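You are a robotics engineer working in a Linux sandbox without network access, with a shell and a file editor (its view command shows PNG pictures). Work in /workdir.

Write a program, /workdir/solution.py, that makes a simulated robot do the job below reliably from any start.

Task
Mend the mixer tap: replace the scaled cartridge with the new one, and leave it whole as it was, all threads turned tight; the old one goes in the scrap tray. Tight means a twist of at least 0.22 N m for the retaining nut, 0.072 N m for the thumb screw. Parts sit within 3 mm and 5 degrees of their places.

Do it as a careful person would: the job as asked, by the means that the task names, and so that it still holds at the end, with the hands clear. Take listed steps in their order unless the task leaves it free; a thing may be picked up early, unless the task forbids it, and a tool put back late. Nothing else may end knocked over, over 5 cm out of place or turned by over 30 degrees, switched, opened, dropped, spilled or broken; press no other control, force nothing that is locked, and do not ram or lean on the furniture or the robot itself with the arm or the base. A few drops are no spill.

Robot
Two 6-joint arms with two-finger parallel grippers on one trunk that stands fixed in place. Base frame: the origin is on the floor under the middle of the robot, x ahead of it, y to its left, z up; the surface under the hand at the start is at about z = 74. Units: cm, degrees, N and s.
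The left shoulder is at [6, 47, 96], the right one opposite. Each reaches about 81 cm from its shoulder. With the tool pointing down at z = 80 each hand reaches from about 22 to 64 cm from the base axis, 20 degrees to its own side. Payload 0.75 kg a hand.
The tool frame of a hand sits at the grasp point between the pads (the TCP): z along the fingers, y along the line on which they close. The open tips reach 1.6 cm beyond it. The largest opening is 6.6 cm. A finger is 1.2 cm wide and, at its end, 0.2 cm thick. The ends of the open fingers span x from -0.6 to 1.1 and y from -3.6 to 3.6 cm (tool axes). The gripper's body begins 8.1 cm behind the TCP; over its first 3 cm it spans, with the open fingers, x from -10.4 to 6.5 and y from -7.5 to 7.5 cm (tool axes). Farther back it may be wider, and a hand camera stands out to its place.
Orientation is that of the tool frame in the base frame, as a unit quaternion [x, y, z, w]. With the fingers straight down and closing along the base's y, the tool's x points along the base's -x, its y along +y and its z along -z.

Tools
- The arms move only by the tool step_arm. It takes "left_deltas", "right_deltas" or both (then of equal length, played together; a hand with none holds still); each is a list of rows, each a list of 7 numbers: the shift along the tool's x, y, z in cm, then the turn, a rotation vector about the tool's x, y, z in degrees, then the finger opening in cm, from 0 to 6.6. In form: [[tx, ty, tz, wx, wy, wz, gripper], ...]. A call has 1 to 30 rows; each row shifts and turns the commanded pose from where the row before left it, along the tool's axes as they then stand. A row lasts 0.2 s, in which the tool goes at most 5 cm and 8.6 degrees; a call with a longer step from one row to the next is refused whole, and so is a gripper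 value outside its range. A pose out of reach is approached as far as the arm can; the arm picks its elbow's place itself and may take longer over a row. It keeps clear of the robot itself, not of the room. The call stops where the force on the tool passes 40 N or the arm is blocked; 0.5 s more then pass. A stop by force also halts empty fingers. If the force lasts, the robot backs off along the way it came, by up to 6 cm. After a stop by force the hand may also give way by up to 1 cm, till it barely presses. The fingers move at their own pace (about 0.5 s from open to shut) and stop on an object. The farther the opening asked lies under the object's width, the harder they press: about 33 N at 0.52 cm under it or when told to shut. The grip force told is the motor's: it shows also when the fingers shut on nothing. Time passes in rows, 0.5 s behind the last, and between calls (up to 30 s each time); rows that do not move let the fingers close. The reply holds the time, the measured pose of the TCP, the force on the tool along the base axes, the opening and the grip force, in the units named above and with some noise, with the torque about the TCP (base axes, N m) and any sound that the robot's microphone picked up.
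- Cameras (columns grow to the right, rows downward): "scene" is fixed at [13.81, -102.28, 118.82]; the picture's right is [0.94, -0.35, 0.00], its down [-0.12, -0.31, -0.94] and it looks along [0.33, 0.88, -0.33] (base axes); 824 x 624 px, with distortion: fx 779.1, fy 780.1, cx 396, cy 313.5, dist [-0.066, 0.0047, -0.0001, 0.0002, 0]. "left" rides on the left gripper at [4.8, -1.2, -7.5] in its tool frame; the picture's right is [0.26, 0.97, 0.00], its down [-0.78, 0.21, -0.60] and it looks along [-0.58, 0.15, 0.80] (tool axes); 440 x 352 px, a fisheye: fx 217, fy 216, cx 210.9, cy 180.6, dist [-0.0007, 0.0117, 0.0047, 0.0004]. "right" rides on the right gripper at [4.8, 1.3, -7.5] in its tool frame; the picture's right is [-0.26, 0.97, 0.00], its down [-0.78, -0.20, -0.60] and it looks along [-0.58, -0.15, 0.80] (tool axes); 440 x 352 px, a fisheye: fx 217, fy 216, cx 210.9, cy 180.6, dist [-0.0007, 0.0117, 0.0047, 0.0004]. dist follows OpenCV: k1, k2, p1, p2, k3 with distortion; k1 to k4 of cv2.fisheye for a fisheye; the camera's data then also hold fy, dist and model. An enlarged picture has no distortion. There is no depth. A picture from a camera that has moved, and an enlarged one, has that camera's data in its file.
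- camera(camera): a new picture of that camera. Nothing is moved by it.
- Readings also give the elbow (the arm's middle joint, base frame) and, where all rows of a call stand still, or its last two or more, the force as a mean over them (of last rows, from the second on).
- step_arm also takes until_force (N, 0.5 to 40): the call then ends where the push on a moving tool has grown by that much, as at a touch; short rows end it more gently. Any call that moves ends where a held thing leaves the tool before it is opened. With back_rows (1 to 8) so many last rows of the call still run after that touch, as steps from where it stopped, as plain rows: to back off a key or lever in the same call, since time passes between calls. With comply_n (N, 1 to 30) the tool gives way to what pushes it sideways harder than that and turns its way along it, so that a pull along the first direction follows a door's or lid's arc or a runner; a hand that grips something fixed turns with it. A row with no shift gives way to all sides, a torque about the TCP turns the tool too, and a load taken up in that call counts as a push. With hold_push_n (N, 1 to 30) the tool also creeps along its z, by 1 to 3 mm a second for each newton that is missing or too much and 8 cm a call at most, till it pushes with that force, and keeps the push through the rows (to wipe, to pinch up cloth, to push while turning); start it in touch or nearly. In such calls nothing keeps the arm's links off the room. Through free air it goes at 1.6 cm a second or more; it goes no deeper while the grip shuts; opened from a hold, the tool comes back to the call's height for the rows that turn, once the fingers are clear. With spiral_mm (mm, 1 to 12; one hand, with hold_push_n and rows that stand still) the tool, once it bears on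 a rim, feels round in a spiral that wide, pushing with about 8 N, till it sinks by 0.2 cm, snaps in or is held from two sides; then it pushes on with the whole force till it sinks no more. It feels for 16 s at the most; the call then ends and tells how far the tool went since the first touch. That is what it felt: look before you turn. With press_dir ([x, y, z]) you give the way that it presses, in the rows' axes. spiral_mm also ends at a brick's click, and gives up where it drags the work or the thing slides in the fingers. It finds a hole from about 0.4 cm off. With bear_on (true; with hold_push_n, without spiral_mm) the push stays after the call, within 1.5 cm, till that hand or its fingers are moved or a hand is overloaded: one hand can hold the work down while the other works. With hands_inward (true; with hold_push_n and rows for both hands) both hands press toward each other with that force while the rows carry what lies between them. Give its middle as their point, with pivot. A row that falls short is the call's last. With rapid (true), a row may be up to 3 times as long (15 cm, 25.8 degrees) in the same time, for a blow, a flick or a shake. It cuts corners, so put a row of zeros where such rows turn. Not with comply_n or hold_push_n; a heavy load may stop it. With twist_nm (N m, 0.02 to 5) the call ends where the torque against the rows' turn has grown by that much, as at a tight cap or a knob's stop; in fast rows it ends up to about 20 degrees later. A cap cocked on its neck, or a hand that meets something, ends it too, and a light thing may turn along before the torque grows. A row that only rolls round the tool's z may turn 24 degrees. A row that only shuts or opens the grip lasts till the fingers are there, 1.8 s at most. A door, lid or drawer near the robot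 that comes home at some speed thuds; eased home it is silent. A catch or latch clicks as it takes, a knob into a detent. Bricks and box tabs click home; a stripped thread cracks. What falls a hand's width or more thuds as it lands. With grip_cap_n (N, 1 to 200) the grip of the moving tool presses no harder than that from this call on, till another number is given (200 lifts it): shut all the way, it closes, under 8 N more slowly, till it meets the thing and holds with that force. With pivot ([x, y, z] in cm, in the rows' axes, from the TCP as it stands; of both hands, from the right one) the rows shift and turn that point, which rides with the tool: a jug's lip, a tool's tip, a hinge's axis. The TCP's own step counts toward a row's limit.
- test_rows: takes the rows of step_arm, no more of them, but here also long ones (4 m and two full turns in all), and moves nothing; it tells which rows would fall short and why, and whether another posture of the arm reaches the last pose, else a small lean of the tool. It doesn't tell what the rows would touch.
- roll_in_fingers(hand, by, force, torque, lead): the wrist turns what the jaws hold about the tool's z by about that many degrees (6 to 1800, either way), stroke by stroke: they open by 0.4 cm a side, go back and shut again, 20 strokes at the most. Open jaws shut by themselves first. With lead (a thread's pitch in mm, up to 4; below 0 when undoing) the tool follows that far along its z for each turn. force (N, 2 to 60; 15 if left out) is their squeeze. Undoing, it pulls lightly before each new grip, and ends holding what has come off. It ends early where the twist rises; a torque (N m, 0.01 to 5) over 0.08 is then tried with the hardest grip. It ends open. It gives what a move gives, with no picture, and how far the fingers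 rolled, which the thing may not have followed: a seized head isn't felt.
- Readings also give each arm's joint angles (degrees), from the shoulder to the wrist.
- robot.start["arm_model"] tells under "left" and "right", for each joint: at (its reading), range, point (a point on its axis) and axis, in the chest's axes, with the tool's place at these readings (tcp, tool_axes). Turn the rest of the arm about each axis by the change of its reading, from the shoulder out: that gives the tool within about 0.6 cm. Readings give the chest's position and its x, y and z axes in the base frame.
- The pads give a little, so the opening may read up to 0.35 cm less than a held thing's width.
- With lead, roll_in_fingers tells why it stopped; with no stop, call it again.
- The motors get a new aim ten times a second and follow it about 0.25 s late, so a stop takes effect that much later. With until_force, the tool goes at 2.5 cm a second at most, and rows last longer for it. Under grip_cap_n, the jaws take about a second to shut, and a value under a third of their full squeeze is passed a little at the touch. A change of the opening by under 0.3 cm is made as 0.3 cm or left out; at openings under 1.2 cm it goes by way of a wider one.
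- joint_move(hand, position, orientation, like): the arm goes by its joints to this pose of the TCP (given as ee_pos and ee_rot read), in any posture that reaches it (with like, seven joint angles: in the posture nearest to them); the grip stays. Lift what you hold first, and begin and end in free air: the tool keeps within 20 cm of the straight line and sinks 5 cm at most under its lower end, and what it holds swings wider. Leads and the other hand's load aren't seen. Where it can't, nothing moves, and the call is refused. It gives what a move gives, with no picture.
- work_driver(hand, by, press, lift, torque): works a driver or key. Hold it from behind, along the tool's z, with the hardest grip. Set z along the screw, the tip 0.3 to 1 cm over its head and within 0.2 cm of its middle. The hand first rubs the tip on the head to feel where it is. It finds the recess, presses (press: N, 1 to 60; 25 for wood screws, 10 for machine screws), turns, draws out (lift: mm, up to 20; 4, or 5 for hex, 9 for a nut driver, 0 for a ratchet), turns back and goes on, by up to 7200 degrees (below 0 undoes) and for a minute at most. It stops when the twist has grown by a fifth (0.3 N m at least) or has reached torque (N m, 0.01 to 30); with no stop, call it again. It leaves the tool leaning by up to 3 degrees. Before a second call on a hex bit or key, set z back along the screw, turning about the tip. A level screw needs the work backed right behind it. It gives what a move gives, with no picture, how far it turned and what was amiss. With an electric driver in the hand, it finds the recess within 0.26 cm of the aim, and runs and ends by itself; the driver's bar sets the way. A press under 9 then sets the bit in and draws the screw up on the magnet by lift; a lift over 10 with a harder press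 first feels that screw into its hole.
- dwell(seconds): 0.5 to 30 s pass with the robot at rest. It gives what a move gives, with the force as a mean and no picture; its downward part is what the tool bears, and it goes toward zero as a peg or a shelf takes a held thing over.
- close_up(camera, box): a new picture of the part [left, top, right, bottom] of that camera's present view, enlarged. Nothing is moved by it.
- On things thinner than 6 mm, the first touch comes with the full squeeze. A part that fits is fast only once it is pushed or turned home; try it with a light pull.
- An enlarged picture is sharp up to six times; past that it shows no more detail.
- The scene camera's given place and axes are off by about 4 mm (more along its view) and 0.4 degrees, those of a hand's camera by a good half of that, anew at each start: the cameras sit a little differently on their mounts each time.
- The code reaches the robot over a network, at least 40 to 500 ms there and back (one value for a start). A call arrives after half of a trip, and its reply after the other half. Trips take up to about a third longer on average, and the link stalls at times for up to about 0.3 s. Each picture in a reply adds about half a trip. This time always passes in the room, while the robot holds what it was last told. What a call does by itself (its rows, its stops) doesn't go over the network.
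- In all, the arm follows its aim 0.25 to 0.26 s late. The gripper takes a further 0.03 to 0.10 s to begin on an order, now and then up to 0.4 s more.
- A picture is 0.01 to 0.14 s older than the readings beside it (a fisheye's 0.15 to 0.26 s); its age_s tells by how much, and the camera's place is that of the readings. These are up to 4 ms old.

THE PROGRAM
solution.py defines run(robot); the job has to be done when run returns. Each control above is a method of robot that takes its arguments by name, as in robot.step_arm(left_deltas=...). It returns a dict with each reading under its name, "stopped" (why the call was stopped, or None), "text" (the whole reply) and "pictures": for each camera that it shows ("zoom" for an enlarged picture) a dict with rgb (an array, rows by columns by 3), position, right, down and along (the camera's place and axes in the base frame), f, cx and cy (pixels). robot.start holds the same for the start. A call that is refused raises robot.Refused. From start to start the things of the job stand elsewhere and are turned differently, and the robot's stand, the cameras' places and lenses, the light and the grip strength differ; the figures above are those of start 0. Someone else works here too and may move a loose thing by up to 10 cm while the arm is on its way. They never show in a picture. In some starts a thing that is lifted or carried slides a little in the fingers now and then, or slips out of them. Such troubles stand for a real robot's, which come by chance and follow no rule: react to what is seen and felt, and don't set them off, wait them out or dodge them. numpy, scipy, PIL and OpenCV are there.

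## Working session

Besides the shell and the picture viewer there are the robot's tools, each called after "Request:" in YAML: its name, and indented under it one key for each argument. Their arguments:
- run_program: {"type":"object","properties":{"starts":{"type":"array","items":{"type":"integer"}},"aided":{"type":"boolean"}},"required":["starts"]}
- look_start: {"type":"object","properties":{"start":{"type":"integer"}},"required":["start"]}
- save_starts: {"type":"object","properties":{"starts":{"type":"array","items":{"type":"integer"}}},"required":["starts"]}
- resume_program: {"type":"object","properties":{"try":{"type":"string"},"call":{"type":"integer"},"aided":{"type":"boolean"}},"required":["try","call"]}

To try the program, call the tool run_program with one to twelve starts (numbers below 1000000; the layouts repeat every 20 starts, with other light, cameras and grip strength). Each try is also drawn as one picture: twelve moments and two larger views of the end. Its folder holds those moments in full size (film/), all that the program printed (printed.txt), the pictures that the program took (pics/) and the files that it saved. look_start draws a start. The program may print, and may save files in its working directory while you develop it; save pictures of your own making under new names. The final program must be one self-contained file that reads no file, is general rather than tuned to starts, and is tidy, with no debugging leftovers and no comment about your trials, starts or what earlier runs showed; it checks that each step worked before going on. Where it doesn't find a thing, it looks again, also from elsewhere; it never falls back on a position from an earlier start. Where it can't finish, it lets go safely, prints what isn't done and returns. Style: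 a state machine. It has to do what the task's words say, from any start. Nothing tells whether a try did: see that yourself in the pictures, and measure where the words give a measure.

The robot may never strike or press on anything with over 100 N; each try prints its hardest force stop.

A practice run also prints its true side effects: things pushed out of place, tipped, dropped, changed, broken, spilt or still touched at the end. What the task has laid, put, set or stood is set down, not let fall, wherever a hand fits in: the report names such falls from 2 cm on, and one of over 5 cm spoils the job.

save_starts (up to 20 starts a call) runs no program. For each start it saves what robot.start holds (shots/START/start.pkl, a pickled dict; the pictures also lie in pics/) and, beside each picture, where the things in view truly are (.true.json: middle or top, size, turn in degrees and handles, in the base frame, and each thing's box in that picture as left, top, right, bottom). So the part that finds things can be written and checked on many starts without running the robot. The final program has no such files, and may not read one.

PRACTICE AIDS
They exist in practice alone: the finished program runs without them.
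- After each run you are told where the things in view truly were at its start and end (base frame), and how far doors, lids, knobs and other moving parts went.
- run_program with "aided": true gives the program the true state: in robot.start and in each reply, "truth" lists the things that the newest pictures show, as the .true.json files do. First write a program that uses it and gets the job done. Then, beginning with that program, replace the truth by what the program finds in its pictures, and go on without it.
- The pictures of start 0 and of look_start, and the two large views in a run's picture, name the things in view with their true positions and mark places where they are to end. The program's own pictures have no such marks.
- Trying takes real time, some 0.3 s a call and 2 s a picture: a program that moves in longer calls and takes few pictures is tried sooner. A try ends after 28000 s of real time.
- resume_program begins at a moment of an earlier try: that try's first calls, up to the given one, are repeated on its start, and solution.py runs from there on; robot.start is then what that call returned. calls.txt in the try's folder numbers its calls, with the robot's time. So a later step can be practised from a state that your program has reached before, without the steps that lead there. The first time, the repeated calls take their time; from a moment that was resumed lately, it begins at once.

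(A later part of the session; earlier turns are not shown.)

```bash
cd /workdir/dev && cat src/50_arm.py src/60_sight.py
```

```text
# ---------------------------------------------------------------- the arms

class Arm:
    """One arm with its fingers and camera. Poses are true ones, as far as the belief knows them."""
    PLAY = np.array([0.09, 0.6, 0.24, 0.15, 0.12, 0.15])
    STIFFNESS = np.array([75, 463, 396, 17, 65, 18])    # of each joint, in N cm per degree
    OPEN = 6.6
    SWING = 162.0

    def __init__(self, robot, belief, side):
        self.robot, self.belief, self.side = robot, belief, side
        self.chain = Chain(robot.start, side)
        self.lens = View(robot.start["pictures"][side])
        self.mount = invert(self.read_pose(robot.start)) @ self.lens.pose
        belief.add_arm(side, self.chain, self.mount)
        self.eye = side + " eye"
        self.opening = self.OPEN
        self.lead = np.zeros(6)
        self.heard = ""
        self.take(robot.start)

    def read_pose(self, reply):
        return frame(Rotation.from_quat(reply[self.side + "_ee_rot"]).as_matrix(), reply[self.side + "_ee_pos"])

    def take(self, reply):
        reading = self.read_pose(reply)
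        self.joints = np.array(reply[self.side + "_joint angles"])[Chain.JOINTS]
        at, jacobian = self.chain.forward(self.joints)
        self.joints += np.linalg.solve(jacobian.T @ jacobian + 1e-3 * np.eye(6), jacobian.T @ to_twist(invert(at) @ reading))
        self.belief.read(self.side, reading, self.joints)
        self.width, self.squeeze = reply[self.side + "_width"], reply[self.side + "_grasp_force"]
        self.force, self.torque = np.array(reply[self.side + "_force"]), np.array(reply[self.side + "_ft_torque"])
        self.stopped = reply["stopped"]
        self.heard += "".join(line for line in reply["text"].splitlines() if line.startswith("heard"))

    @property
    def pose(self):
        return self.belief.pose(self.side)

    def in_model(self, pose):
        """A true pose of the tool, as the arm's model has it."""
        base = self.belief.local[self.side + " base"] @ shift(*-self.chain.shoulder)
        rest = invert(self.chain.forward(self.joints)[0]) @ self.belief.readings[self.side][0] @ self.belief.local[self.side]
        return invert(base) @ pose @ invert(rest)

    def solve(self, pose, near):
        """The joint readings at which the tool truly has this pose."""
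        offsets = self.belief.offsets[self.side + " joints"]
        return self.chain.inverse(self.in_model(pose), near + offsets) - offsets

    def lack(self, pose):
        """By how much the arm is too short for a pose."""
        return norm(apply(self.in_model(pose), self.chain.wrist) - self.chain.shoulder) - self.chain.reach

    def feasible(self, pose, tip=0.0):
        """The pose, leaning outward about the point `tip` cm ahead of the TCP as far as the arm's reach asks."""
        pivot, bearing = apply(pose, [0, 0, tip]), np.radians(self.bearing(pose))
        for _ in range(6):
            lean = np.degrees(max(0.0, self.lack(pose)) / (norm(self.chain.wrist) + tip))
            pose = shift(*pivot) @ turn(lean * np.sin(bearing), -lean * np.cos(bearing)) @ shift(*-pivot) @ pose
        return pose

    def send(self, rows, **options):
        rows = [[float(value) for value in row] + [float(self.opening)] for row in rows]
        self.take(self.robot.step_arm(**{self.side + "_deltas": rows}, **options))

    def drive(self, path, rest=0, **options):
        """Goes through joint readings, a row each; every joint's aim leads by the play that its friction leaves."""
        before, lead, aims = self.joints, self.lead, [self.joints + self.lead]
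        for last, joints in zip([before] + path, path):
            lead = np.clip(lead + (joints - last) * self.PLAY / 0.06, -self.PLAY, self.PLAY)
            aims.append(joints + lead)
        aimed = [self.chain.forward(aim)[0] for aim in aims + aims[-1:] * rest]
        rows = [to_twist(invert(a) @ b) for a, b in zip(aimed, aimed[1:])]
        for first in range(0, len(rows), 30):
            self.send(rows[first:first + 30], **options)
            if self.stopped:
                self.lead = np.zeros(6)
                return
        moved = (self.joints - before) * np.sign(lead) > 0.06
        self.lead = np.where(moved, lead, np.clip(aims[-1] - self.joints, -0.7 * self.PLAY, 0.7 * self.PLAY))

    def follow(self, poses, **options):
        path = [self.joints]
        for pose in poses:
            last = path[-1]
            joints = self.solve(self.feasible(pose), last)
            step = to_twist(invert(self.chain.forward(last)[0]) @ self.chain.forward(joints)[0])
            count = int(max(norm(step[:3]) / 3.8, norm(step[3:]) / 7.2)) + 1
            path += [last + (joints - last) * (row + 1) / count for row in range(count)]
        self.drive(path[1:], **options)

    def bearing(self, pose):
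        return np.degrees(np.arctan2(*(pose[:3, 3] - self.chain.shoulder)[1::-1]))

    def wrist_turn(self, pose):
        """How far the hand is turned, seen from above, from where its last joint is centred."""
        return wrap(heading(pose @ DOWN) - self.bearing(pose))

    def line(self, target, start=None, pace=3.0):
        """Poses along the straight way to a target, at most `pace` cm apart, that keep the last joint in its range."""
        start = self.pose if start is None else start
        spin = self.wrist_turn(target) - self.wrist_turn(start) + self.bearing(target) - self.bearing(start)
        lean, way = to_twist(invert(turn(z=spin) @ start) @ target)[3:], target[:3, 3] - start[:3, 3]
        count = int(np.ceil(max(norm(way) / pace, (abs(spin) + norm(lean)) / min(6.5, 8 * pace), 1e-3)))
        return [frame((turn(z=spin * part) @ start @ turn(*lean * part))[:3, :3], start[:3, 3] + way * part)
                for part in np.arange(1, count + 1) / count]

    def go(self, target, pace=3.0, **options):
        self.follow(self.line(target, pace=pace), **options)

    def miss(self, target, tip=0.0):
        """How far the point `tip` cm ahead of the TCP is off its place, and the tool off its axes, in the tool's frame."""
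        return to_twist(invert(target @ shift(z=tip)) @ self.pose @ shift(z=tip))

    def nudge(self, target, tip=0.0, rows=1, **options):
        """A short move by the three big joints alone: the wrist's joints slip by too much at a time."""
        jacobian = carry(shift(z=tip)) @ self.chain.forward(self.joints)[1]
        step = np.zeros(6)
        step[:3] = -np.linalg.solve(jacobian[:3, :3].T @ jacobian[:3, :3] + 2e-4 * np.eye(3),
                                    jacobian[:3, :3].T @ self.miss(target, tip)[:3])
        self.drive([self.joints + step * (row + 1) / rows for row in range(rows)], **options)

    def settle(self, target, tip=0.0, within=0.05, tries=8):
        target = self.feasible(target, tip)
        for attempt in range(tries):
            miss = self.miss(target, tip)
            if norm(miss[3:]) > 0.8 + 0.1 * attempt + 4 * (within - 0.05):
                self.go(target, pace=0.5)
            elif norm(miss[:2]) > within * (1 + attempt / tries) or abs(miss[2]) > 2 * within:
                self.nudge(target, tip, rows=2)
            else:
                break

    def creep(self, rise, force, over=None, tip=0.0, step=0.2):
        """Goes up (or down) in short steps until something holds against it with that force, and then eases off.

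        With `over`, a pose, it keeps above that. It tells whether it got all the way.
        """
        sign, goal = np.sign(rise), self.pose[2, 3] + rise
        free, lag = 2.0, 0.0
        for _ in range(int(abs(rise) / step) + 12):
            before = self.pose
            if sign * (goal - before[2, 3]) < 0.05:
                return True
            length = min(step, abs(goal - before[2, 3]) + 0.04)
            base = before if over is None or lag > 0.15 else shift(z=before[2, 3] - over[2, 3]) @ over
            self.nudge(shift(z=sign * length) @ base, tip, rows=2)
            gain, against = sign * (self.pose[2, 3] - before[2, 3]), -sign * self.force[2]
            lag = max(0.0, lag + length - gain)
            if gain > 0.6 * length and against < 6:
                free, lag = max(against, 1.0), 0.0
            elif self.stopped or against > free + force:
                break
        if not self.stopped:
            self.send([np.r_[self.pose[2, :3] * -sign * min(lag, 0.8), 0, 0, 0]])
        return False

    def press(self, force):
        """Bears straight down on what the fingers touch with that force, by the give of each joint, and eases off."""
        pose, jacobian = self.chain.forward(self.joints)
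        give = np.degrees(jacobian[:3].T @ pose[2, :3]) * -force / self.STIFFNESS
        self.drive([self.joints + give * part for part in (0.2, 0.4, 0.6, 0.75, 0.9, 1, 1, 1, 1, 0.6, 0.3, 0)])

    def roll(self, angle, step=24.0, **options):
        """Turns the last joint alone."""
        count = int(np.ceil(abs(angle) / step))
        if count:
            self.send([[0, 0, 0, 0, 0, angle / count]] * count, **options)

    def grip(self, opening, **options):
        self.opening = opening
        self.send([np.zeros(6)], **options)

    def picture(self, points=None):
        """The camera's whole view, or the enlarged part of it that holds the points (given in the camera's frame)."""
        if points is None:
            view = View(self.robot.camera(camera=self.side)["pictures"][self.side])
        else:
            view = View(self.robot.close_up(camera=self.side, box=self.lens.box_for(points))["pictures"]["zoom"])
        self.belief.read(self.side, view.pose @ invert(self.mount), self.joints)
        return view



# ---------------------------------------------------------------- seeing things

class Sight:
    """Finds things in the hands' pictures, and keeps the belief in step with what these show."""
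    STANDING = np.array([1, 1, 0.02, 0.05, 0.05, 1])
    SLIDE = np.array([0.15, 0.05, 0.45, 1.5, 5.0, 3.0])
    PAD = shift(z=1.2)

    def __init__(self, belief):
        self.belief = belief
        self.things = set()

    def enter(self, name, parent, pose, sigma):
        self.belief.put(name, parent, pose, sigma)
        self.things.add(name)

    def clearance(self, points, *ignored):
        """How far the points are from everything that is not carried."""
        return min((SHAPES[name].distance(apply(invert(self.belief.pose(name)), points)) for name in self.things
                    if name not in ignored and self.belief.parent[name] not in self.belief.chains), default=np.inf)

    def blockers(self, arm, name=None):
        shapes = {other: SHAPES[other] for other in self.things} | {arm.side: finger_shape(arm.width)}
        return [(shape, self.belief.pose(other, arm.eye)) for other, shape in shapes.items() if other != name]

    def in_fingers(self, name, sigma):
        """The covariance of a held thing that may have moved by `sigma`, along the tool's axes and about the pads."""
        change = carry(invert(self.PAD) @ self.belief.local[name])
        return change @ np.diag(np.square(sigma)) @ change.T

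    def doubt(self, name):
        """How a thing may have moved unseen."""
        parent = self.belief.parent[name]
        if parent in self.belief.chains:
            return self.in_fingers(name, self.SLIDE)
        return np.diag(np.square([0.3, 0.3, 0, 0, 0, 3] if parent is None else np.zeros(6)))

    def fit(self, arm, view, name, least=0.55):
        """Looks for a thing in a picture near where it is believed to be, and tells how much of it was seen."""
        shape, doubt = (finger_shape(arm.width), np.zeros((6, 6))) if name == arm.side else (SHAPES[name], self.doubt(name))
        pose, spread, blockers = self.belief.pose(name, arm.eye), self.belief.spread(name, arm.eye), self.blockers(arm, name)
        fit = Fit(view, shape, pose, spread, blockers)
        if doubt.any() and (fit.share < 0.9 or fit.surprise > 2.5):
            wide = Fit(view, shape, pose, spread + doubt, blockers)
            fit = wide if wide.share > fit.share + 0.03 else fit
        if fit.share < least or fit.count < 20 or fit.surprise > 6:
            return 0.0
        if fit.evidence(spread + doubt) > fit.evidence(spread) + 2:
            self.belief.loosen(name, doubt)
        self.belief.update(name, arm.eye, fit.information, fit.pull)
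        return fit.share

    def enlarge(self, arm, *names, room=0.6):
        """Takes a picture that just holds the named things."""
        points = []
        for name in names:
            pose = self.belief.pose(name, arm.eye)
            shape = finger_shape(arm.width) if name == arm.side else SHAPES[name]
            edges = apply(pose, shape.edges(invert(pose)[:3, 3])[:, :3])
            margin = room + 2 * np.sqrt(np.diag(self.belief.spread(name, arm.eye))[:3].max())
            margin = max(margin, 3.0 - np.ptp(edges[:, 0]) / 2)
            points += [edges + (margin, margin, 0), edges - (margin, margin, 0)]
        return arm.picture(np.vstack(points))

    def look(self, arm, *names, also=()):
        """Measures the named things in a new picture, and tells whether it showed the first of them."""
        view = self.enlarge(arm, *names)
        return [self.fit(arm, view, name) for name in (*names, *also)][0] > 0

    def candidates(self, arm, view, name, ground, reach):
        """Likely poses of a thing that stands on the xy plane of `ground`, within `reach` of its origin."""
        shape, in_eye = SHAPES[name], invert(self.belief.pose(arm.eye)) @ ground
        headings = np.arange(0, shape.period or 1, 10) - shape.period / 2
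        poses = [ground @ pose for pose in view.candidates(shape, in_eye, reach, headings, self.blockers(arm, name))]
        return [pose for pose in poses if name not in PARTS or self.clearance(apply(pose, [[0, 0, 0.8]]), name) > 0.3][:4]

    def sighted(self, arm, name, pose, sigma):
        """Enters a standing thing that was made out to `sigma` (cm) against the camera, wherever that truly is."""
        self.enter(name, None, pose, self.STANDING * [10, 10, 1, 1, 1, 20])
        self.belief.know(name, arm.eye, self.belief.pose(name, arm.eye), [sigma, sigma, np.inf, np.inf, np.inf, 5])

    def best(self, trials, least):
        """Makes each trial on the belief as it is, and keeps what came of the best one, if that is good enough."""
        before = outcome = self.belief.snapshot(), set(self.things)
        for trial in trials:
            score = trial()
            if score > least:
                least, outcome = score, (self.belief.snapshot(), set(self.things))
            self.belief.restore(before[0])
            self.things = set(before[1])
        self.belief.restore(outcome[0])
        self.things = outcome[1]
        return outcome is not before

    def orient(self, arm, name):
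        """Tries a standing thing at every heading in a new picture, and keeps the one that fits best."""
        def trial(angle):
            self.belief.local[name] = self.belief.local[name] @ turn(z=angle)
            self.belief.loosen(name, [0.05, 0.05, 0, 0, 0, 6])
            return self.fit(arm, view, name)
        view = self.enlarge(arm, name)
        return self.best([lambda angle=angle: trial(angle) for angle in range(0, SHAPES[name].period, 15)], 0.55)

    def search(self, arm, view, name, ground, reach):
        """Finds a standing thing anew."""
        def trial(pose):
            self.sighted(arm, name, pose, 0.6)
            return self.fit(arm, view, name, 0.5)
        return self.best([lambda pose=pose: trial(pose) for pose in self.candidates(arm, view, name, ground, reach)], 0.5)
```

```bash
cd /workdir/dev && sed -n 1,400p src/70_job.py
```

```text
# ---------------------------------------------------------------- the job

class Setback(Exception):
    """A step did not work."""


class Thread(NamedTuple):
    length: float        # how far it draws the part down
    pitch: float
    grip: float          # squeeze for running it in: the fingers slip before it is harmed
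    snug: float          # rise of the twist that tells that it is home
    step: float          # degrees at a time for tightening it
    tight: float         # the twist, as read, that leaves it well over the one asked for


class Part(NamedTuple):
    seat: float          # height of its foot over the table when it is fitted
    depth: float         # how far it slides on from the first touch to its seat
    hold: float          # height of the TCP over its foot
    width: float         # opening of the fingers on it
    rolls: tuple = ()    # headings of the hand against its own; any, if none is given
    thread: Thread = None
    press: float = 0     # opening of the fingertips that press it on, if it snaps on


CARTRIDGE = Part(10.4, 3.0, 6.7, 0.95, (90, 0, 180, -90))
PARTS = {
    "old": CARTRIDGE,
    "new": CARTRIDGE,
    "nut": Part(12.5, 1.4, 1.9, 4.6, thread=Thread(0.6, 0.2, 8, 0.08, 2.5, 0.42)),
    "dome": Part(12.4, 1.7, 1.9, 5.16, press=3.1),
    "lever": Part(15.2, 1.8, 2.0, 4.0, (90,)),
    "screw": Part(17.5, 1.0, 1.85, 1.45, thread=Thread(0.35, 0.075, 16, 0.05, 4.0, 0.15)),
    "cover": Part(17.5, 0.9, 1.9, 2.3, press=0.6),
}
AS_FOUND = ["old", "nut", "dome", "lever", "screw", "cover"]
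MENDED = ["new"] + AS_FOUND[1:]
HOLDER = 1.3
SEATED = np.array([0.02, 0.02, 0.03, 0.2, 0.2, 1.5])


def hand_at(point, roll):
    return shift(*point) @ turn(z=roll) @ DOWN


class Cell:
    """The two arms among the things on the table: where they may go, and how they find, take and set down a thing."""
    HIGH = 102.0
    NEAREST = 27.5    # the table reaches well nearer to the robot than this

    def __init__(self, robot):
        self.belief = Belief()
        self.sight = Sight(self.belief)
        self.right, self.left = Arm(robot, self.belief, "right"), Arm(robot, self.belief, "left")
        self.stack = list(AS_FOUND)
        self.aside = {"new"}
        self.askew = False

    def pose(self, name):
        return self.belief.pose(name)

    def held(self, arm):
        return next((name for name in self.sight.things if self.belief.parent[name] == arm.side), None)

    def safe_height(self, arm, way):
        """How high the TCP has to be to pass over everything near the points of a way."""
        name, height = self.held(arm), TABLE_Z
        hang = 1.6 if name is None else max(1.6, self.belief.local[name][2, 3] + (name == "screw"))
        for other in self.sight.things - {name}:
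            corners = apply(self.pose(other), SHAPES[other].corners)
            gaps = np.linalg.norm(corners[:, None, :2] - way, axis=-1).min(axis=1)
            height = max(height, *(corners[:, 2] + 1.5 + np.where(gaps < 11, hang, np.where(gaps < 15, -5, -99))))
        return height

    def travel(self, arm, target):
        """Goes up, across and down."""
        start = arm.pose
        height = max(start[2, 3], target[2, 3], self.safe_height(arm, np.linspace(start[:2, 3], target[:2, 3], 30)))
        poses = [start]
        for pose in (shift(z=height - start[2, 3]) @ start, shift(z=height - target[2, 3]) @ target, target):
            if norm(to_twist(invert(poses[-1]) @ pose) * [1, 1, 1, 0.2, 0.2, 0.2]) > 0.3 or pose is target:
                poses += arm.line(pose, poses[-1])
        arm.follow(poses[1:], rest=1)
        self.check_move(arm)

    def missing(self, name, what="is not where it was"):
        """Forgets where a thing is, so that it is looked for anew, and gives the setback to raise."""
        self.sight.things.discard(name)
        if self.belief.parent[name] in self.belief.chains:
            self.belief.attach(name, None, np.zeros(6))
        return Setback(f"the {name} {what}")

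    def check_move(self, arm):
        name = self.held(arm)
        if name and arm.width < PARTS[name].width - 0.45:
            raise self.missing(name, "left the fingers")
        if arm.stopped:
            raise Setback(f"the {arm.side} arm was stopped: {arm.stopped}")

    def confirm(self, arm, *names, also=()):
        if not self.sight.look(arm, *names, also=also):
            raise self.missing(names[0])

    def back_off(self, arm):
        """Gets a hand straight up out of whatever it was doing."""
        if self.held(arm) is None:
            arm.grip(min(arm.OPEN, arm.width + 1.6))
        if arm.pose[2, 3] < self.HIGH - 4:
            arm.creep(0.6, 10)
            self.withdraw(arm, 6)

    def park(self, arm):
        arm.opening = arm.OPEN if self.held(arm) is None else arm.opening
        self.travel(arm, hand_at((30, 0.75 * arm.chain.shoulder[1], self.HIGH + 2), 0))

    def view_from(self, arm, point, height, roll):
        """Brings the camera over a point, with the TCP at that height."""
        pose = hand_at((*point[:2], height), roll) @ shift(x=0.2 * (height - point[2]) - 4)
        self.travel(arm, shift(z=max(0.0, self.safe_height(arm, pose[None, :2, 3]) - height)) @ pose)

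    def hunt(self, arm, name, ground, reach, height):
        """Looks for a standing thing round the origin of `ground`, from one place after another."""
        centre = ground[:3, 3]
        for x, y, swing in ((0, 0, 0), (-8, 8, 70), (-8, -8, -70), (6, 0, 0)):
            spot = centre + (x, y, 0)
            self.view_from(arm, spot, height, arm.bearing(shift(*spot)) + swing)
            around = apply(invert(self.belief.pose(arm.eye)), spot + prism(ring(10, 8), 0, 3)) if name in PARTS else None
            if self.sight.search(arm, arm.picture(around), name, ground, reach):
                return
        raise Setback(f"the {name} was not found")

    def last_place(self, name, level):
        return shift(*self.pose(name)[:2, 3], TABLE_Z + level) @ turn(z=heading(self.pose(name)))

    def find_tray(self, ground):
        """Finds the parts tray, the screw's holder in one of its corners, and what has been put aside in it."""
        arm, sight = self.right, self.sight
        known = self.aside & sight.things
        sight.things -= {"holder", *known}
        self.hunt(arm, "tray", ground, 22, 98)

        def trial(angle):
            sight.enter("holder", "tray", turn(z=angle) @ shift(8.5, 8.5, FLOOR), sight.STANDING * [0.2, 0.2, 1, 1, 1, 1])
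            self.belief.attach("holder", None, np.zeros(6))
            return sight.fit(arm, view, "holder")
        for swing in (60, -60, 0):
            view = sight.enlarge(arm, "tray")
            if sight.best([lambda angle=angle: trial(angle) for angle in (0, 90, 180, 270)], 0.55):
                break
            self.view_from(arm, self.pose("tray")[:3, 3], 94, arm.bearing(self.pose("tray")) + swing)
        else:
            raise self.missing("tray", "shows no holder")
        for name in sorted(self.aside, key=MENDED.index):
            if name == "screw" and name in known:
                sight.enter(name, "holder", shift(z=HOLDER), SEATED * 2)
                self.belief.attach(name, None, np.zeros(6))
            else:
                sight.search(arm, view, name, self.pose("tray") @ shift(z=FLOOR), 17)

    def find_part(self, arm, name):
        if name in self.aside:
            self.find_tray(self.last_place("tray", 0))
        if name not in self.sight.things:
            self.hunt(arm, name, self.last_place(name if name in self.belief.local else "tray", FLOOR / 2), 22, 94)
            self.belief.loosen(name, [0, 0, FLOOR / 2, 0, 0, 0])
            self.aside |= {name} - {"old"}

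    # ------------------------------------------------------------ the tap

    def seat(self, name):
        self.sight.enter(name, "tap", shift(z=PARTS[name].seat), SEATED)

    def top(self):
        """What can be seen at the top of the tap."""
        shown = self.stack[-1:] + ["lever"] * (self.stack[-1:] in (["screw"], ["cover"]))
        return shown + ["neck"] * (len(self.stack) < 2)

    def find_tap(self, first_view=None):
        arm, sight = self.right, self.sight
        ground = self.last_place("tap", 0) if first_view is None else shift(40, -10, TABLE_Z)
        sight.things -= {"tap", "neck", *self.stack}
        if first_view is None or not sight.search(arm, first_view, "plate", ground, 24):
            self.hunt(arm, "plate", ground, 24, self.HIGH)
        self.view_from(arm, self.pose("plate")[:3, 3] + (0, 0, 18), self.HIGH - 1, arm.bearing(self.pose("plate")))
        view = sight.enlarge(arm, "plate", room=4)
        sight.search(arm, view, "plate", self.pose("plate"), 6)
        sight.things.remove("plate")
        plate = self.pose("plate")

        def trial(angle):
            sight.sighted(arm, "tap", plate @ turn(z=angle), 0.4)
            sight.enter("neck", "tap", shift(z=12.4), SEATED / 4)
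            for name in self.stack:
                self.seat(name)
            return sight.fit(arm, view, "tap") + (sight.fit(arm, view, "lever", 0.3) if "lever" in self.stack else 0.5)
        angles = (0, 90, 180, 270) if "lever" in self.stack else [90 * round(heading(invert(plate) @ ground) / 90)]
        if not sight.best([lambda angle=angle: trial(angle) for angle in angles], 1.2):
            raise Setback("the tap was not made out")

    def over_tap(self, height, swing):
        tap = self.pose("tap")
        return hand_at(tap[:3, 3] + (0, 0, height), self.right.bearing(tap) + swing)

    def calibrate(self):
        """Looks at the tap with the hand turned several ways, which tells the errors of the arm and its camera."""
        arm = self.right
        for height, swing in ((25, -40), (24, -130), (23, 130), (22.5, 40)):
            self.travel(arm, self.over_tap(height, swing))
            self.confirm(arm, "tap", self.top()[0], "right", also=self.top()[1:])
            self.sight.look(arm, *self.top())

    def sight_tap(self, arm):
        self.confirm(arm, "tap", self.top()[0], also=self.top()[1:])

    # ------------------------------------------------------------ taking and setting down

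    def opening_for(self, name):
        return min(Arm.OPEN, PARTS[name].width + 1.6)

    def grip_pose(self, name, roll):
        return hand_at(self.pose(name)[:3, 3] + (0, 0, PARTS[name].hold), roll)

    def choose_roll(self, arm, name, wanted):
        """The hand's heading for a grip: one that the wrist can do, with room for the fingers, near the wanted one."""
        rolls = [heading(self.pose(name)) + roll for roll in PARTS[name].rolls] or wanted + np.arange(0, 360, 30)
        beneath = [name, "holder", "tap", "neck", *self.stack] if name in self.stack else [name, "holder"]

        def cost(roll):
            pose = self.grip_pose(name, roll)
            room = self.sight.clearance(apply(pose, hand_points(self.opening_for(name))), *beneath)
            return 1000 * (abs(arm.wrist_turn(pose)) > arm.SWING + 1) - 300 * min(room, 1.0) + abs(wrap(roll - wanted))
        return min(rolls, key=cost)

    def approach(self, arm, name, wanted):
        """Brings the open fingers round a thing, looking at it on the way."""
        roll = self.choose_roll(arm, name, wanted)
        arm.opening = self.opening_for(name)
        self.travel(arm, shift(z=3.5 + (name in self.stack)) @ self.grip_pose(name, roll))
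        if name in self.stack:
            self.sight_tap(arm)
            self.sight.look(arm, name)
        elif not (self.sight.orient if PARTS[name] is CARTRIDGE else self.sight.look)(arm, name):
            raise self.missing(name)
        roll = self.choose_roll(arm, name, roll)
        miss = arm.miss(arm.feasible(self.grip_pose(name, roll), 1.6), 1.6)
        if norm(miss[:2]) > 0.4 or abs(miss[5]) > 5:
            arm.go(shift(z=3) @ self.grip_pose(name, roll), pace=1, rest=1)
            self.sight.look(arm, name)
        arm.go(shift(z=0.2) @ self.grip_pose(name, roll), pace=0.6)
        self.check_move(arm)
        arm.settle(self.grip_pose(name, roll), 1.6, 0.07)

    def close_on(self, arm, name, force=200):
        arm.grip(0, grip_cap_n=force)
        if abs(arm.width - PARTS[name].width) > 0.35:
            width = arm.width
            arm.grip(self.opening_for(name))
            raise Setback(f"the fingers shut to {width} cm, which is not the {name}")

    def hold(self, arm, name):
        """Notes that a thing now rides between the fingers."""
        self.askew = False
        self.belief.attach(name, arm.side, np.zeros(6))
        self.belief.loosen(name, self.sight.in_fingers(name, [0.03, 0.15, 0.03, 0.4, 0.6, 2]))
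        local = self.belief.local[name]
        pad = shift(z=PARTS[name].hold - 1.4)
        row = local[:3, :3][1] @ carry(pad)[:3] / 0.02
        self.belief.update(name, arm.side, np.outer(row, row), -row * (local @ pad)[1, 3] / 0.02)

    def sight_held(self, arm, name, also=()):
        self.check_move(arm)
        return self.sight.look(arm, name, also=also) or self.sight.look(arm, name)

    def pull(self, arm, name, force):
        """Takes hold of the gripped part and raises it a little, unless it is fast."""
        before = self.belief.snapshot()
        self.hold(arm, name)
        free = arm.creep(0.5, force)
        if not free:
            self.belief.restore(before)
            arm.grip(0)
        return free

    def lift(self, arm, name, height):
        arm.go(shift(z=height) @ arm.pose, pace=0.4, rest=1)
        self.sight_held(arm, name)

    def pick_up(self, arm, name, roll):
        self.approach(arm, name, roll)
        self.close_on(arm, name)
        if not self.pull(arm, name, 15):
            raise Setback(f"the {name} is stuck")
        self.aside.discard(name)
        self.lift(arm, name, 1.8 if name == "screw" else 1.2)

    def placing(self, name, pose):
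        """The tool's pose that puts the held thing at `pose`."""
        return pose @ invert(self.belief.local[name])

    def upright(self, name, point, roll):
        """The pose of the held thing, standing at a point, in which the hand has that heading."""
        return shift(*point) @ turn(z=roll - heading(self.placing(name, np.eye(4)) @ DOWN))

    def set_down(self, arm, name, pose):
        tip = self.belief.local[name][2, 3]
        self.travel(arm, self.placing(name, shift(z=2.5) @ pose))
        self.sight_held(arm, name)
        arm.go(self.placing(name, shift(z=0.7) @ pose), pace=0.5)
        arm.settle(self.placing(name, shift(z=0.5) @ pose), tip, 0.25)
        self.check_move(arm)
        if arm.creep(-1.8, 3, tip=tip):
            raise Setback(f"the {name} did not come to stand")
        self.belief.know(name, None, pose, [np.inf, np.inf, 0.08, np.inf, np.inf, np.inf])
        self.let_go(arm, name)
        self.belief.loosen(name, [0.05, 0.05, 1, 10, 10, 0.5])
        self.belief.know(name, None, shift(z=pose[2, 3] - self.pose(name)[2, 3]) @ shift(*self.pose(name)[:3, 3])
                         @ turn(z=heading(self.pose(name))), [np.inf, np.inf, 0.02, 0.05, 0.05, np.inf])
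        self.withdraw(arm, 3.5)
        self.confirm(arm, name)

    def let_go(self, arm, name):
        self.belief.attach(name, None, np.full(6, 0.05))
        arm.grip(self.opening_for(name))

    def withdraw(self, arm, height):
        arm.go(shift(z=height) @ arm.pose, pace=0.8, rest=1)

    def free_place(self, name, points, roll, merit):
        """Where among the points the held thing and the hand have room, and `merit` is highest."""
        def worth(point):
            pose = self.upright(name, point, roll)
            hand = apply(self.placing(name, pose), hand_points(self.opening_for(name)))
            room = self.sight.clearance(np.vstack([hand, apply(pose, SHAPES[name].corners)]))
            return 30 * min(room, 1.2) + 4 * min(room, 3.5) + merit(point)
        return self.upright(name, max(points, key=worth), roll)

    def put_in(self, arm, name, tray):
        """Stands the held part on a free spot in a tray."""
        roll = -90 if tray == "tray" else arm.bearing(self.pose(tray))
        self.view_from(arm, self.pose(tray)[:3, 3], 92, roll)
        self.sight_held(arm, name)
        self.confirm(arm, tray)
        x, y, _ = SHAPES[tray].corners.max(axis=0) - 3.5
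        points = apply(self.pose(tray), [(x * i / 6, y * j / 6, FLOOR) for i in range(-6, 7) for j in range(-6, 7)])
        self.set_down(arm, name, self.free_place(name, points, roll, lambda point: -0.1 * norm(point - self.pose("tap")[:3, 3])))

    # ------------------------------------------------------------ fitting and threads

    def mount(self, arm, name, base, seat, roll, rest):
        """Lowers the held part onto the axis of `base` until it is `rest` cm over its seat."""
        part = PARTS[name]
        beneath = self.top() if base == "tap" else [base]
        over_stem = base == "tap" and name in ("nut", "dome")
        clear = CARTRIDGE.seat + SHAPES["new"].corners[:, 2].max() - seat if over_stem else part.depth
        spin = heading(invert(self.pose(base)) @ self.upright(name, (0, 0, 0), roll))
        if part.rolls:
            spin = wrap(heading(self.belief.pose("new", base)), 90) if name == "lever" else 180 * round(spin / 180)

        def tool(height):
            return self.placing(name, self.pose(base) @ shift(z=seat + height) @ turn(z=spin))

        def height():
            return self.belief.pose(name, base)[2, 3] - seat

        def check_held(*also):
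            if not self.sight_held(arm, name, also):
                self.askew = True
                raise Setback(f"the {name} sits askew in the fingers")
        self.travel(arm, tool(clear + 2.5) @ shift(x=-3.5))
        check_held()
        self.confirm(arm, *(["tap", beneath[0]] if base == "tap" else beneath))
        self.sight.look(arm, *beneath)
        arm.go(tool(clear + 1.5), pace=1, rest=1)
        check_held()
        arm.go(tool(clear + 0.8), pace=0.5)
        if over_stem:
            arm.settle(tool(clear + 0.5), 1.6, 0.12, 4)
            arm.go(tool(part.depth + 0.8), pace=0.4, rest=1)
            check_held(*beneath)
        tip = self.belief.local[name][2, 3] + (name == "screw")
        home = rest + min(0.35, (part.depth - rest) / 2)
        for attempt, offset in enumerate([(0, 0), *ring(0.08, 4), *ring(0.16, 6)]):
            aim = shift(*offset) @ tool(0)
            arm.settle(shift(z=(height() if attempt else part.depth) + 0.3) @ aim, tip, 0.04)
            if norm(arm.miss(shift(z=height()) @ aim, tip)[:2]) > 0.3:
                break
            if arm.creep(max(rest, part.depth - 0.7) - height() - 0.1, 5, aim, tip):
                if height() > rest + 0.9:
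                    arm.go(shift(z=rest + 0.6 - height()) @ arm.pose, pace=0.3)
                arm.creep(rest - height() - 0.5, 5, tip=tip)
            self.check_move(arm)
            if height() < home:
                return
        raise Setback(f"the {name} does not go on")

    def regrip(self, arm, name, height, last_joint, force):
        """Opens, swings the last joint back, and grips the part again at that height over its seat."""
        def centred():
```

```bash
cd /workdir/dev && sed -n 401,700p src/70_job.py; cat devlib.py
```

```text
            return self.grip_pose(name, heading(arm.pose @ DOWN))
        self.belief.local[name] = shift(z=PARTS[name].seat + height)
        arm.grip(self.opening_for(name))
        if norm(arm.miss(centred(), 1.6)[:2]) > 0.35:
            arm.settle(centred(), 1.6, 0.15, 3)
        arm.roll(last_joint - arm.joints[5])
        self.check_move(arm)
        arm.settle(centred(), 1.6, 0.07, 3)
        self.close_on(arm, name, force)

    def unscrew(self, arm, name):
        thread, risen = PARTS[name].thread, 0.0
        while risen < 2 * thread.length:
            angle = arm.joints[5] + arm.SWING
            arm.roll(-angle)
            self.check_move(arm)
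            risen += thread.pitch * angle / 360
            if risen > thread.length:
                self.belief.local[name] = shift(z=PARTS[name].seat + thread.length)
                self.belief.loosen(name, [0.03, 0.03, 0.1, 0.5, 0.5, 0])
                if self.pull(arm, name, 6):
                    return
            self.regrip(arm, name, min(risen, thread.length), arm.SWING, 200)
        raise Setback(f"the {name} does not come off")

    def screw_in(self, arm, name):
        """Runs the gripped part down its thread, stroke by stroke, and tightens it."""
        thread, left = PARTS[name].thread, PARTS[name].thread.length
        while left > -0.6 * thread.length:
            before = arm.joints[5]
            arm.send([[0, 0, 0.12, 0, 0, 0]])
            arm.roll(arm.SWING - before, twist_nm=thread.snug)
            left -= thread.pitch * max(30, arm.joints[5] - before) / 360
            if arm.stopped and self.tighten(arm, name):
                return
            self.regrip(arm, name, max(0.0, left), -arm.SWING, thread.grip)
        raise Setback(f"the {name} does not get tight")

    def tighten(self, arm, name):
        thread, twists = PARTS[name].thread, []
        self.regrip(arm, name, 0.0, min(arm.joints[5], 70), 200)
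        for count in range(20):
            arm.send([[0, 0, 0, 0, 0, thread.step], np.zeros(6), np.zeros(6)])
            twists.append(arm.torque[2])
            if count > 1 and np.mean(twists[-3:]) > thread.tight:
                return True
            if count > 8 and np.mean(twists[-4:]) < 0.4 * thread.tight:
                break
        return False

    def press_home(self, arm, name):
        """Presses a part on from above with the fingertips, until it is heard to snap."""
        top = self.pose(name)[:3, 3] + (0, 0, SHAPES[name].corners[:, 2].max() + 1.6)
        touch = hand_at(top, heading(arm.pose @ DOWN)) @ shift(x=-0.35)
        arm.go(shift(z=1.2) @ touch, pace=0.8)
        arm.grip(PARTS[name].press)
        arm.settle(shift(z=0.7) @ touch, 1.6, 0.08)
        if arm.creep(-1.6, 4, touch, 1.6):
            raise Setback(f"the fingertips do not meet the {name}")
        for force in (12, 20, 26, 31):
            arm.press(force)
            if arm.heard.rfind("snap") > arm.heard.rfind("pop"):
                return
        raise Setback(f"the {name} does not snap on")

    def inspect(self, arm, name):
        """Checks, from other sides too if need be, that the last part sits in its place."""
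        for swing in (50, -50, None):
            if self.sight.look(arm, name, also=["new"] * (name in ("nut", "dome"))):
                return
            if swing:
                self.travel(arm, self.over_tap(PARTS[name].seat + PARTS[name].hold + 4.5, swing))
                self.sight.look(arm, "tap")
        self.stack.pop()
        raise self.missing(name, "is not in its place")


class Job:
    """The state machine: each state does one step, checks it, and names the next."""
    PATIENCE = 12

    def __init__(self, robot):
        self.cell = Cell(robot)
        self.calibrated = self.scrapped = self.loose = False
        self.setbacks = 0

    def run(self):
        state = self.survey
        while state:
            state = self.attempt(state)

    def attempt(self, state):
        try:
            return state()
        except Setback as setback:
            print(f"{state.__name__}: {setback}")
            self.setbacks += 1
            return self.recover if self.setbacks <= self.PATIENCE else self.give_up

    def recover(self):
        cell = self.cell
        for arm in (cell.right, cell.left):
            cell.back_off(arm)
        return self.resume

    def resume(self):
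        """Finds what has gone missing, and goes on from where things stand."""
        cell, things = self.cell, self.cell.sight.things
        if "tap" not in things:
            cell.park(cell.left)
            cell.find_tap()
        if not self.calibrated:
            return self.calibrate
        if not {"tray", "holder", "scrap"} <= cell.sight.things:
            return self.survey_trays
        if self.lost():
            return self.retrieve
        in_hand = cell.held(cell.right)
        if "old" in cell.stack:
            return self.put_aside if in_hand else self.take_off
        if not self.scrapped:
            return self.hand_over if in_hand else self.scrap if cell.held(cell.left) else self.take_over
        if in_hand:
            return self.put_aside if cell.askew else self.fit
        return self.fasten if self.loose else self.finish if cell.stack == MENDED else self.fetch

    def lost(self):
        return [name for name in PARTS if name not in self.cell.sight.things and not (name == "old" and self.scrapped)]

    def retrieve(self):
        cell, name = self.cell, self.lost()[0]
        arm, other = (cell.left, cell.right) if name == "old" and cell.pose(name)[1, 3] > -8 else (cell.right, cell.left)
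        cell.park(other)
        cell.find_part(arm, name)
        return self.resume

    def survey(self):
        cell, arm = self.cell, self.cell.right
        cell.belief.put("tray", None, shift(40, -42, TABLE_Z) @ turn(z=-90), np.ones(6))
        cell.belief.put("scrap", None, shift(38, 20, TABLE_Z), np.ones(6))
        cell.belief.put("tap", None, shift(40, -10, TABLE_Z), np.ones(6))
        cell.sight.search(arm, arm.lens, "tray", cell.pose("tray"), 22)
        cell.park(cell.left)
        cell.find_tap(arm.lens)
        return self.calibrate

    def calibrate(self):
        self.cell.calibrate()
        self.calibrated = True
        return self.survey_trays

    def survey_trays(self):
        cell = self.cell
        if "scrap" not in cell.sight.things:
            cell.hunt(cell.left, "scrap", cell.last_place("scrap", 0), 22, cell.HIGH)
            cell.park(cell.left)
        if not {"tray", "holder"} <= cell.sight.things:
            cell.find_tray(cell.last_place("tray", 0))
        return self.resume

    def take_off(self):
        cell, arm = self.cell, self.cell.right
        name, part = cell.stack[-1], PARTS[cell.stack[-1]]
        cell.approach(arm, name, arm.bearing(cell.pose("tap")) - arm.SWING + 8 if part.thread else heading(cell.pose("tap")) + 90)
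        cell.close_on(arm, name)
        if part.thread:
            cell.unscrew(arm, name)
        elif not cell.pull(arm, name, 15):
            raise Setback(f"the {name} does not come off")
        cell.stack.pop()
        cell.lift(arm, name, part.depth + 0.7)
        return self.hand_over if name == "old" else self.put_aside

    def put_aside(self):
        cell, arm = self.cell, self.cell.right
        name = cell.held(arm)
        if name == "screw":
            cell.mount(arm, name, "holder", HOLDER, -90, 0.0)
            cell.let_go(arm, name)
            cell.aside.add(name)
            cell.withdraw(arm, 3)
            cell.confirm(arm, name)
        else:
            cell.put_in(arm, name, "tray")
            cell.aside.add(name)
        return self.resume

    def hand_over(self):
        """The right arm cannot reach the scrap tray: it stands the old cartridge where the left one can take it."""
        cell = self.cell
        arm, roll = cell.right, cell.left.bearing(shift(35, 0))
        points = [np.array([x, y, TABLE_Z]) for x in np.arange(cell.NEAREST, 52) for y in range(-12, 12)
                  if arm.lack(hand_at((x, y, 84), 0)) < -1]

        def merit(point):
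            return 0.3 * min(point[0], 33) - 3 * max(-1, cell.left.lack(hand_at(point + (0, 0, 10), 0)))
        cell.set_down(arm, "old", cell.free_place("old", points, roll, merit))
        return self.take_over

    def take_over(self):
        cell, arm = self.cell, self.cell.left
        cell.park(cell.right)
        place = cell.pose("old")
        cell.view_from(arm, place[:3, 3] + (0, 0, 6), 90, arm.bearing(place))
        cell.sight.look(arm, "tap", "left")
        cell.pick_up(arm, "old", arm.bearing(place))
        return self.scrap

    def scrap(self):
        cell, arm = self.cell, self.cell.left
        cell.put_in(arm, "old", "scrap")
        self.scrapped = True
        cell.park(arm)
        return self.fetch

    def fetch(self):
        cell, arm = self.cell, self.cell.right
        name = MENDED[len(cell.stack)]
        cell.pick_up(arm, name, heading(cell.pose(name)) + 90 if PARTS[name].rolls else -90)
        return self.fit

    def fit(self):
        cell, arm = self.cell, self.cell.right
        name, tap = cell.held(arm), cell.pose("tap")
        part = PARTS[name]
        roll = arm.bearing(tap) if part.thread else heading(tap) + 90
        arm.heard = ""
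        cell.mount(arm, name, "tap", part.seat, roll, part.thread.length if part.thread else 0.15 * bool(part.press))
        cell.belief.attach(name, "tap", np.zeros(6))
        cell.stack.append(name)
        self.loose = True
        return self.fasten

    def fasten(self):
        cell, arm = self.cell, self.cell.right
        name = cell.stack[-1]
        part = PARTS[name]
        cell.seat(name)
        if arm.opening > 0:
            cell.approach(arm, name, arm.bearing(cell.pose("tap")))
            cell.close_on(arm, name, part.thread.grip if part.thread else 8)
        if part.thread:
            cell.screw_in(arm, name)
        arm.grip(cell.opening_for(name))
        if part.press:
            cell.press_home(arm, name)
        self.loose = False
        cell.withdraw(arm, 1.5 if part.press else 3.5)
        arm.grip(cell.opening_for(name))
        cell.inspect(arm, name)
        return self.resume

    def finish(self):
        for arm in (self.cell.right, self.cell.left):
            self.cell.park(arm)

    def give_up(self):
        """Sets down what the hands hold, gets them clear, and tells what is left to do."""
        cell = self.cell
        for arm, place in ((cell.right, "tray"), (cell.left, "scrap")):
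            with contextlib.suppress(Setback):
                cell.back_off(arm)
                if cell.held(arm):
                    cell.put_in(arm, cell.held(arm), place)
            with contextlib.suppress(Setback):
                cell.park(arm)
        done = [name for name in cell.stack[:len(cell.stack) - self.loose] if "old" not in cell.stack]
        print("Not done:", *["the old cartridge is not in the scrap tray;"] * (not self.scrapped),
              "not fitted:", ", ".join(name for name in MENDED if name not in done))


def run(robot):
    Job(robot).run()
import pickle, base64, zlib, io, sys, time, copy
np.set_printoptions(precision=2, suppress=True, linewidth=200)
class Link:
    """counts calls and logs them"""
    def __init__(s, robot, n=0):
        s.robot, s.n, s.start, s.Refused, s.t = robot, n, robot.start, robot.Refused, 0
        s.truth = {}; s.last = {}; s.logf = open('calls_log.txt', 'w'); s.pic=None
        s.note(robot.start)
    def note(s, r):
        s.fresh = {t['name']: t for t in r.get('truth', []) or []}; s.truth.update(s.fresh)
        s.last.update({k: v for k, v in r.items() if k != 'pictures'})
        s.t = r.get('time_s', s.t)
        if r.get('pictures'): s.pic=list(r['pictures'].values())[0]
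    def __getattr__(s, name):
        if name.startswith('__'): raise AttributeError(name)
        def f(**k):
            s.n += 1
            r = getattr(s.robot, name)(**k); s.note(r)
            kk = {a: (len(b), np.round(np.sum(b, 0)[:6], 2).tolist(), b[-1][6]) if a.endswith('deltas') else b for a, b in k.items()}
            h = 'left' if 'left_deltas' in k or k.get('hand') == 'left' else 'right'
            extra = [l for l in r['text'].split('\n') if not l.startswith(('left_', 'right_', 'time_s', 'chest', 'right j', 'left j', 'truth'))] if name not in ('camera', 'close_up') else ''
            print(s.n, s.t, name, kk, '->', *[r.get(h + x) for x in ('_ee_pos', '_force', '_ft_torque', '_width', '_grasp_force') if h + x in r], extra or '', file=s.logf, flush=True)
            return r
        return f
class _P(pickle.Pickler):
    def persistent_id(s, o):
        if isinstance(o, Link): return 'link'
        if isinstance(o, type) and globals().get(o.__name__) is o: return 'cls:' + o.__name__
def dumps(o):
    b = io.BytesIO(); _P(b).dump(o); return zlib.compress(b.getvalue())
def loads(b, link=None):
    class U(pickle.Unpickler):
        def persistent_load(s, i): return link if i == 'link' else globals()[i[4:]]
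    return U(io.BytesIO(zlib.decompress(b))).load()
def _view_get(s): return {k: v for k, v in s.__dict__.items() if k not in ('log', 'light', 'blurred')}
def _view_set(s, d): s.__dict__.update(d); s.light = s.rgb.astype(np.float32) + 12; s.blurred = {}
View.__getstate__, View.__setstate__ = _view_get, _view_set
def overlay(view, fits, k=2):
    im = cv2.resize(view.rgb[:, :, ::-1], None, fx=k, fy=k, interpolation=cv2.INTER_CUBIC)
    def dot(u, c, r=14):
        if np.abs(u).max() < 3000: cv2.circle(im, tuple(((u + .5) * k * 16 - 8).astype(int).tolist()), r, c, -1, cv2.LINE_AA, 4)
    for f in fits:
        if not f.count: continue
        at = f.trace()[0]
        for i, u in enumerate(at): dot(u, (0, 255, 0) if len(f.good) == len(at) and f.good[i] else (255, 0, 255) if len(f.good) == len(at) else (255, 255, 0), 14)
    return im
```

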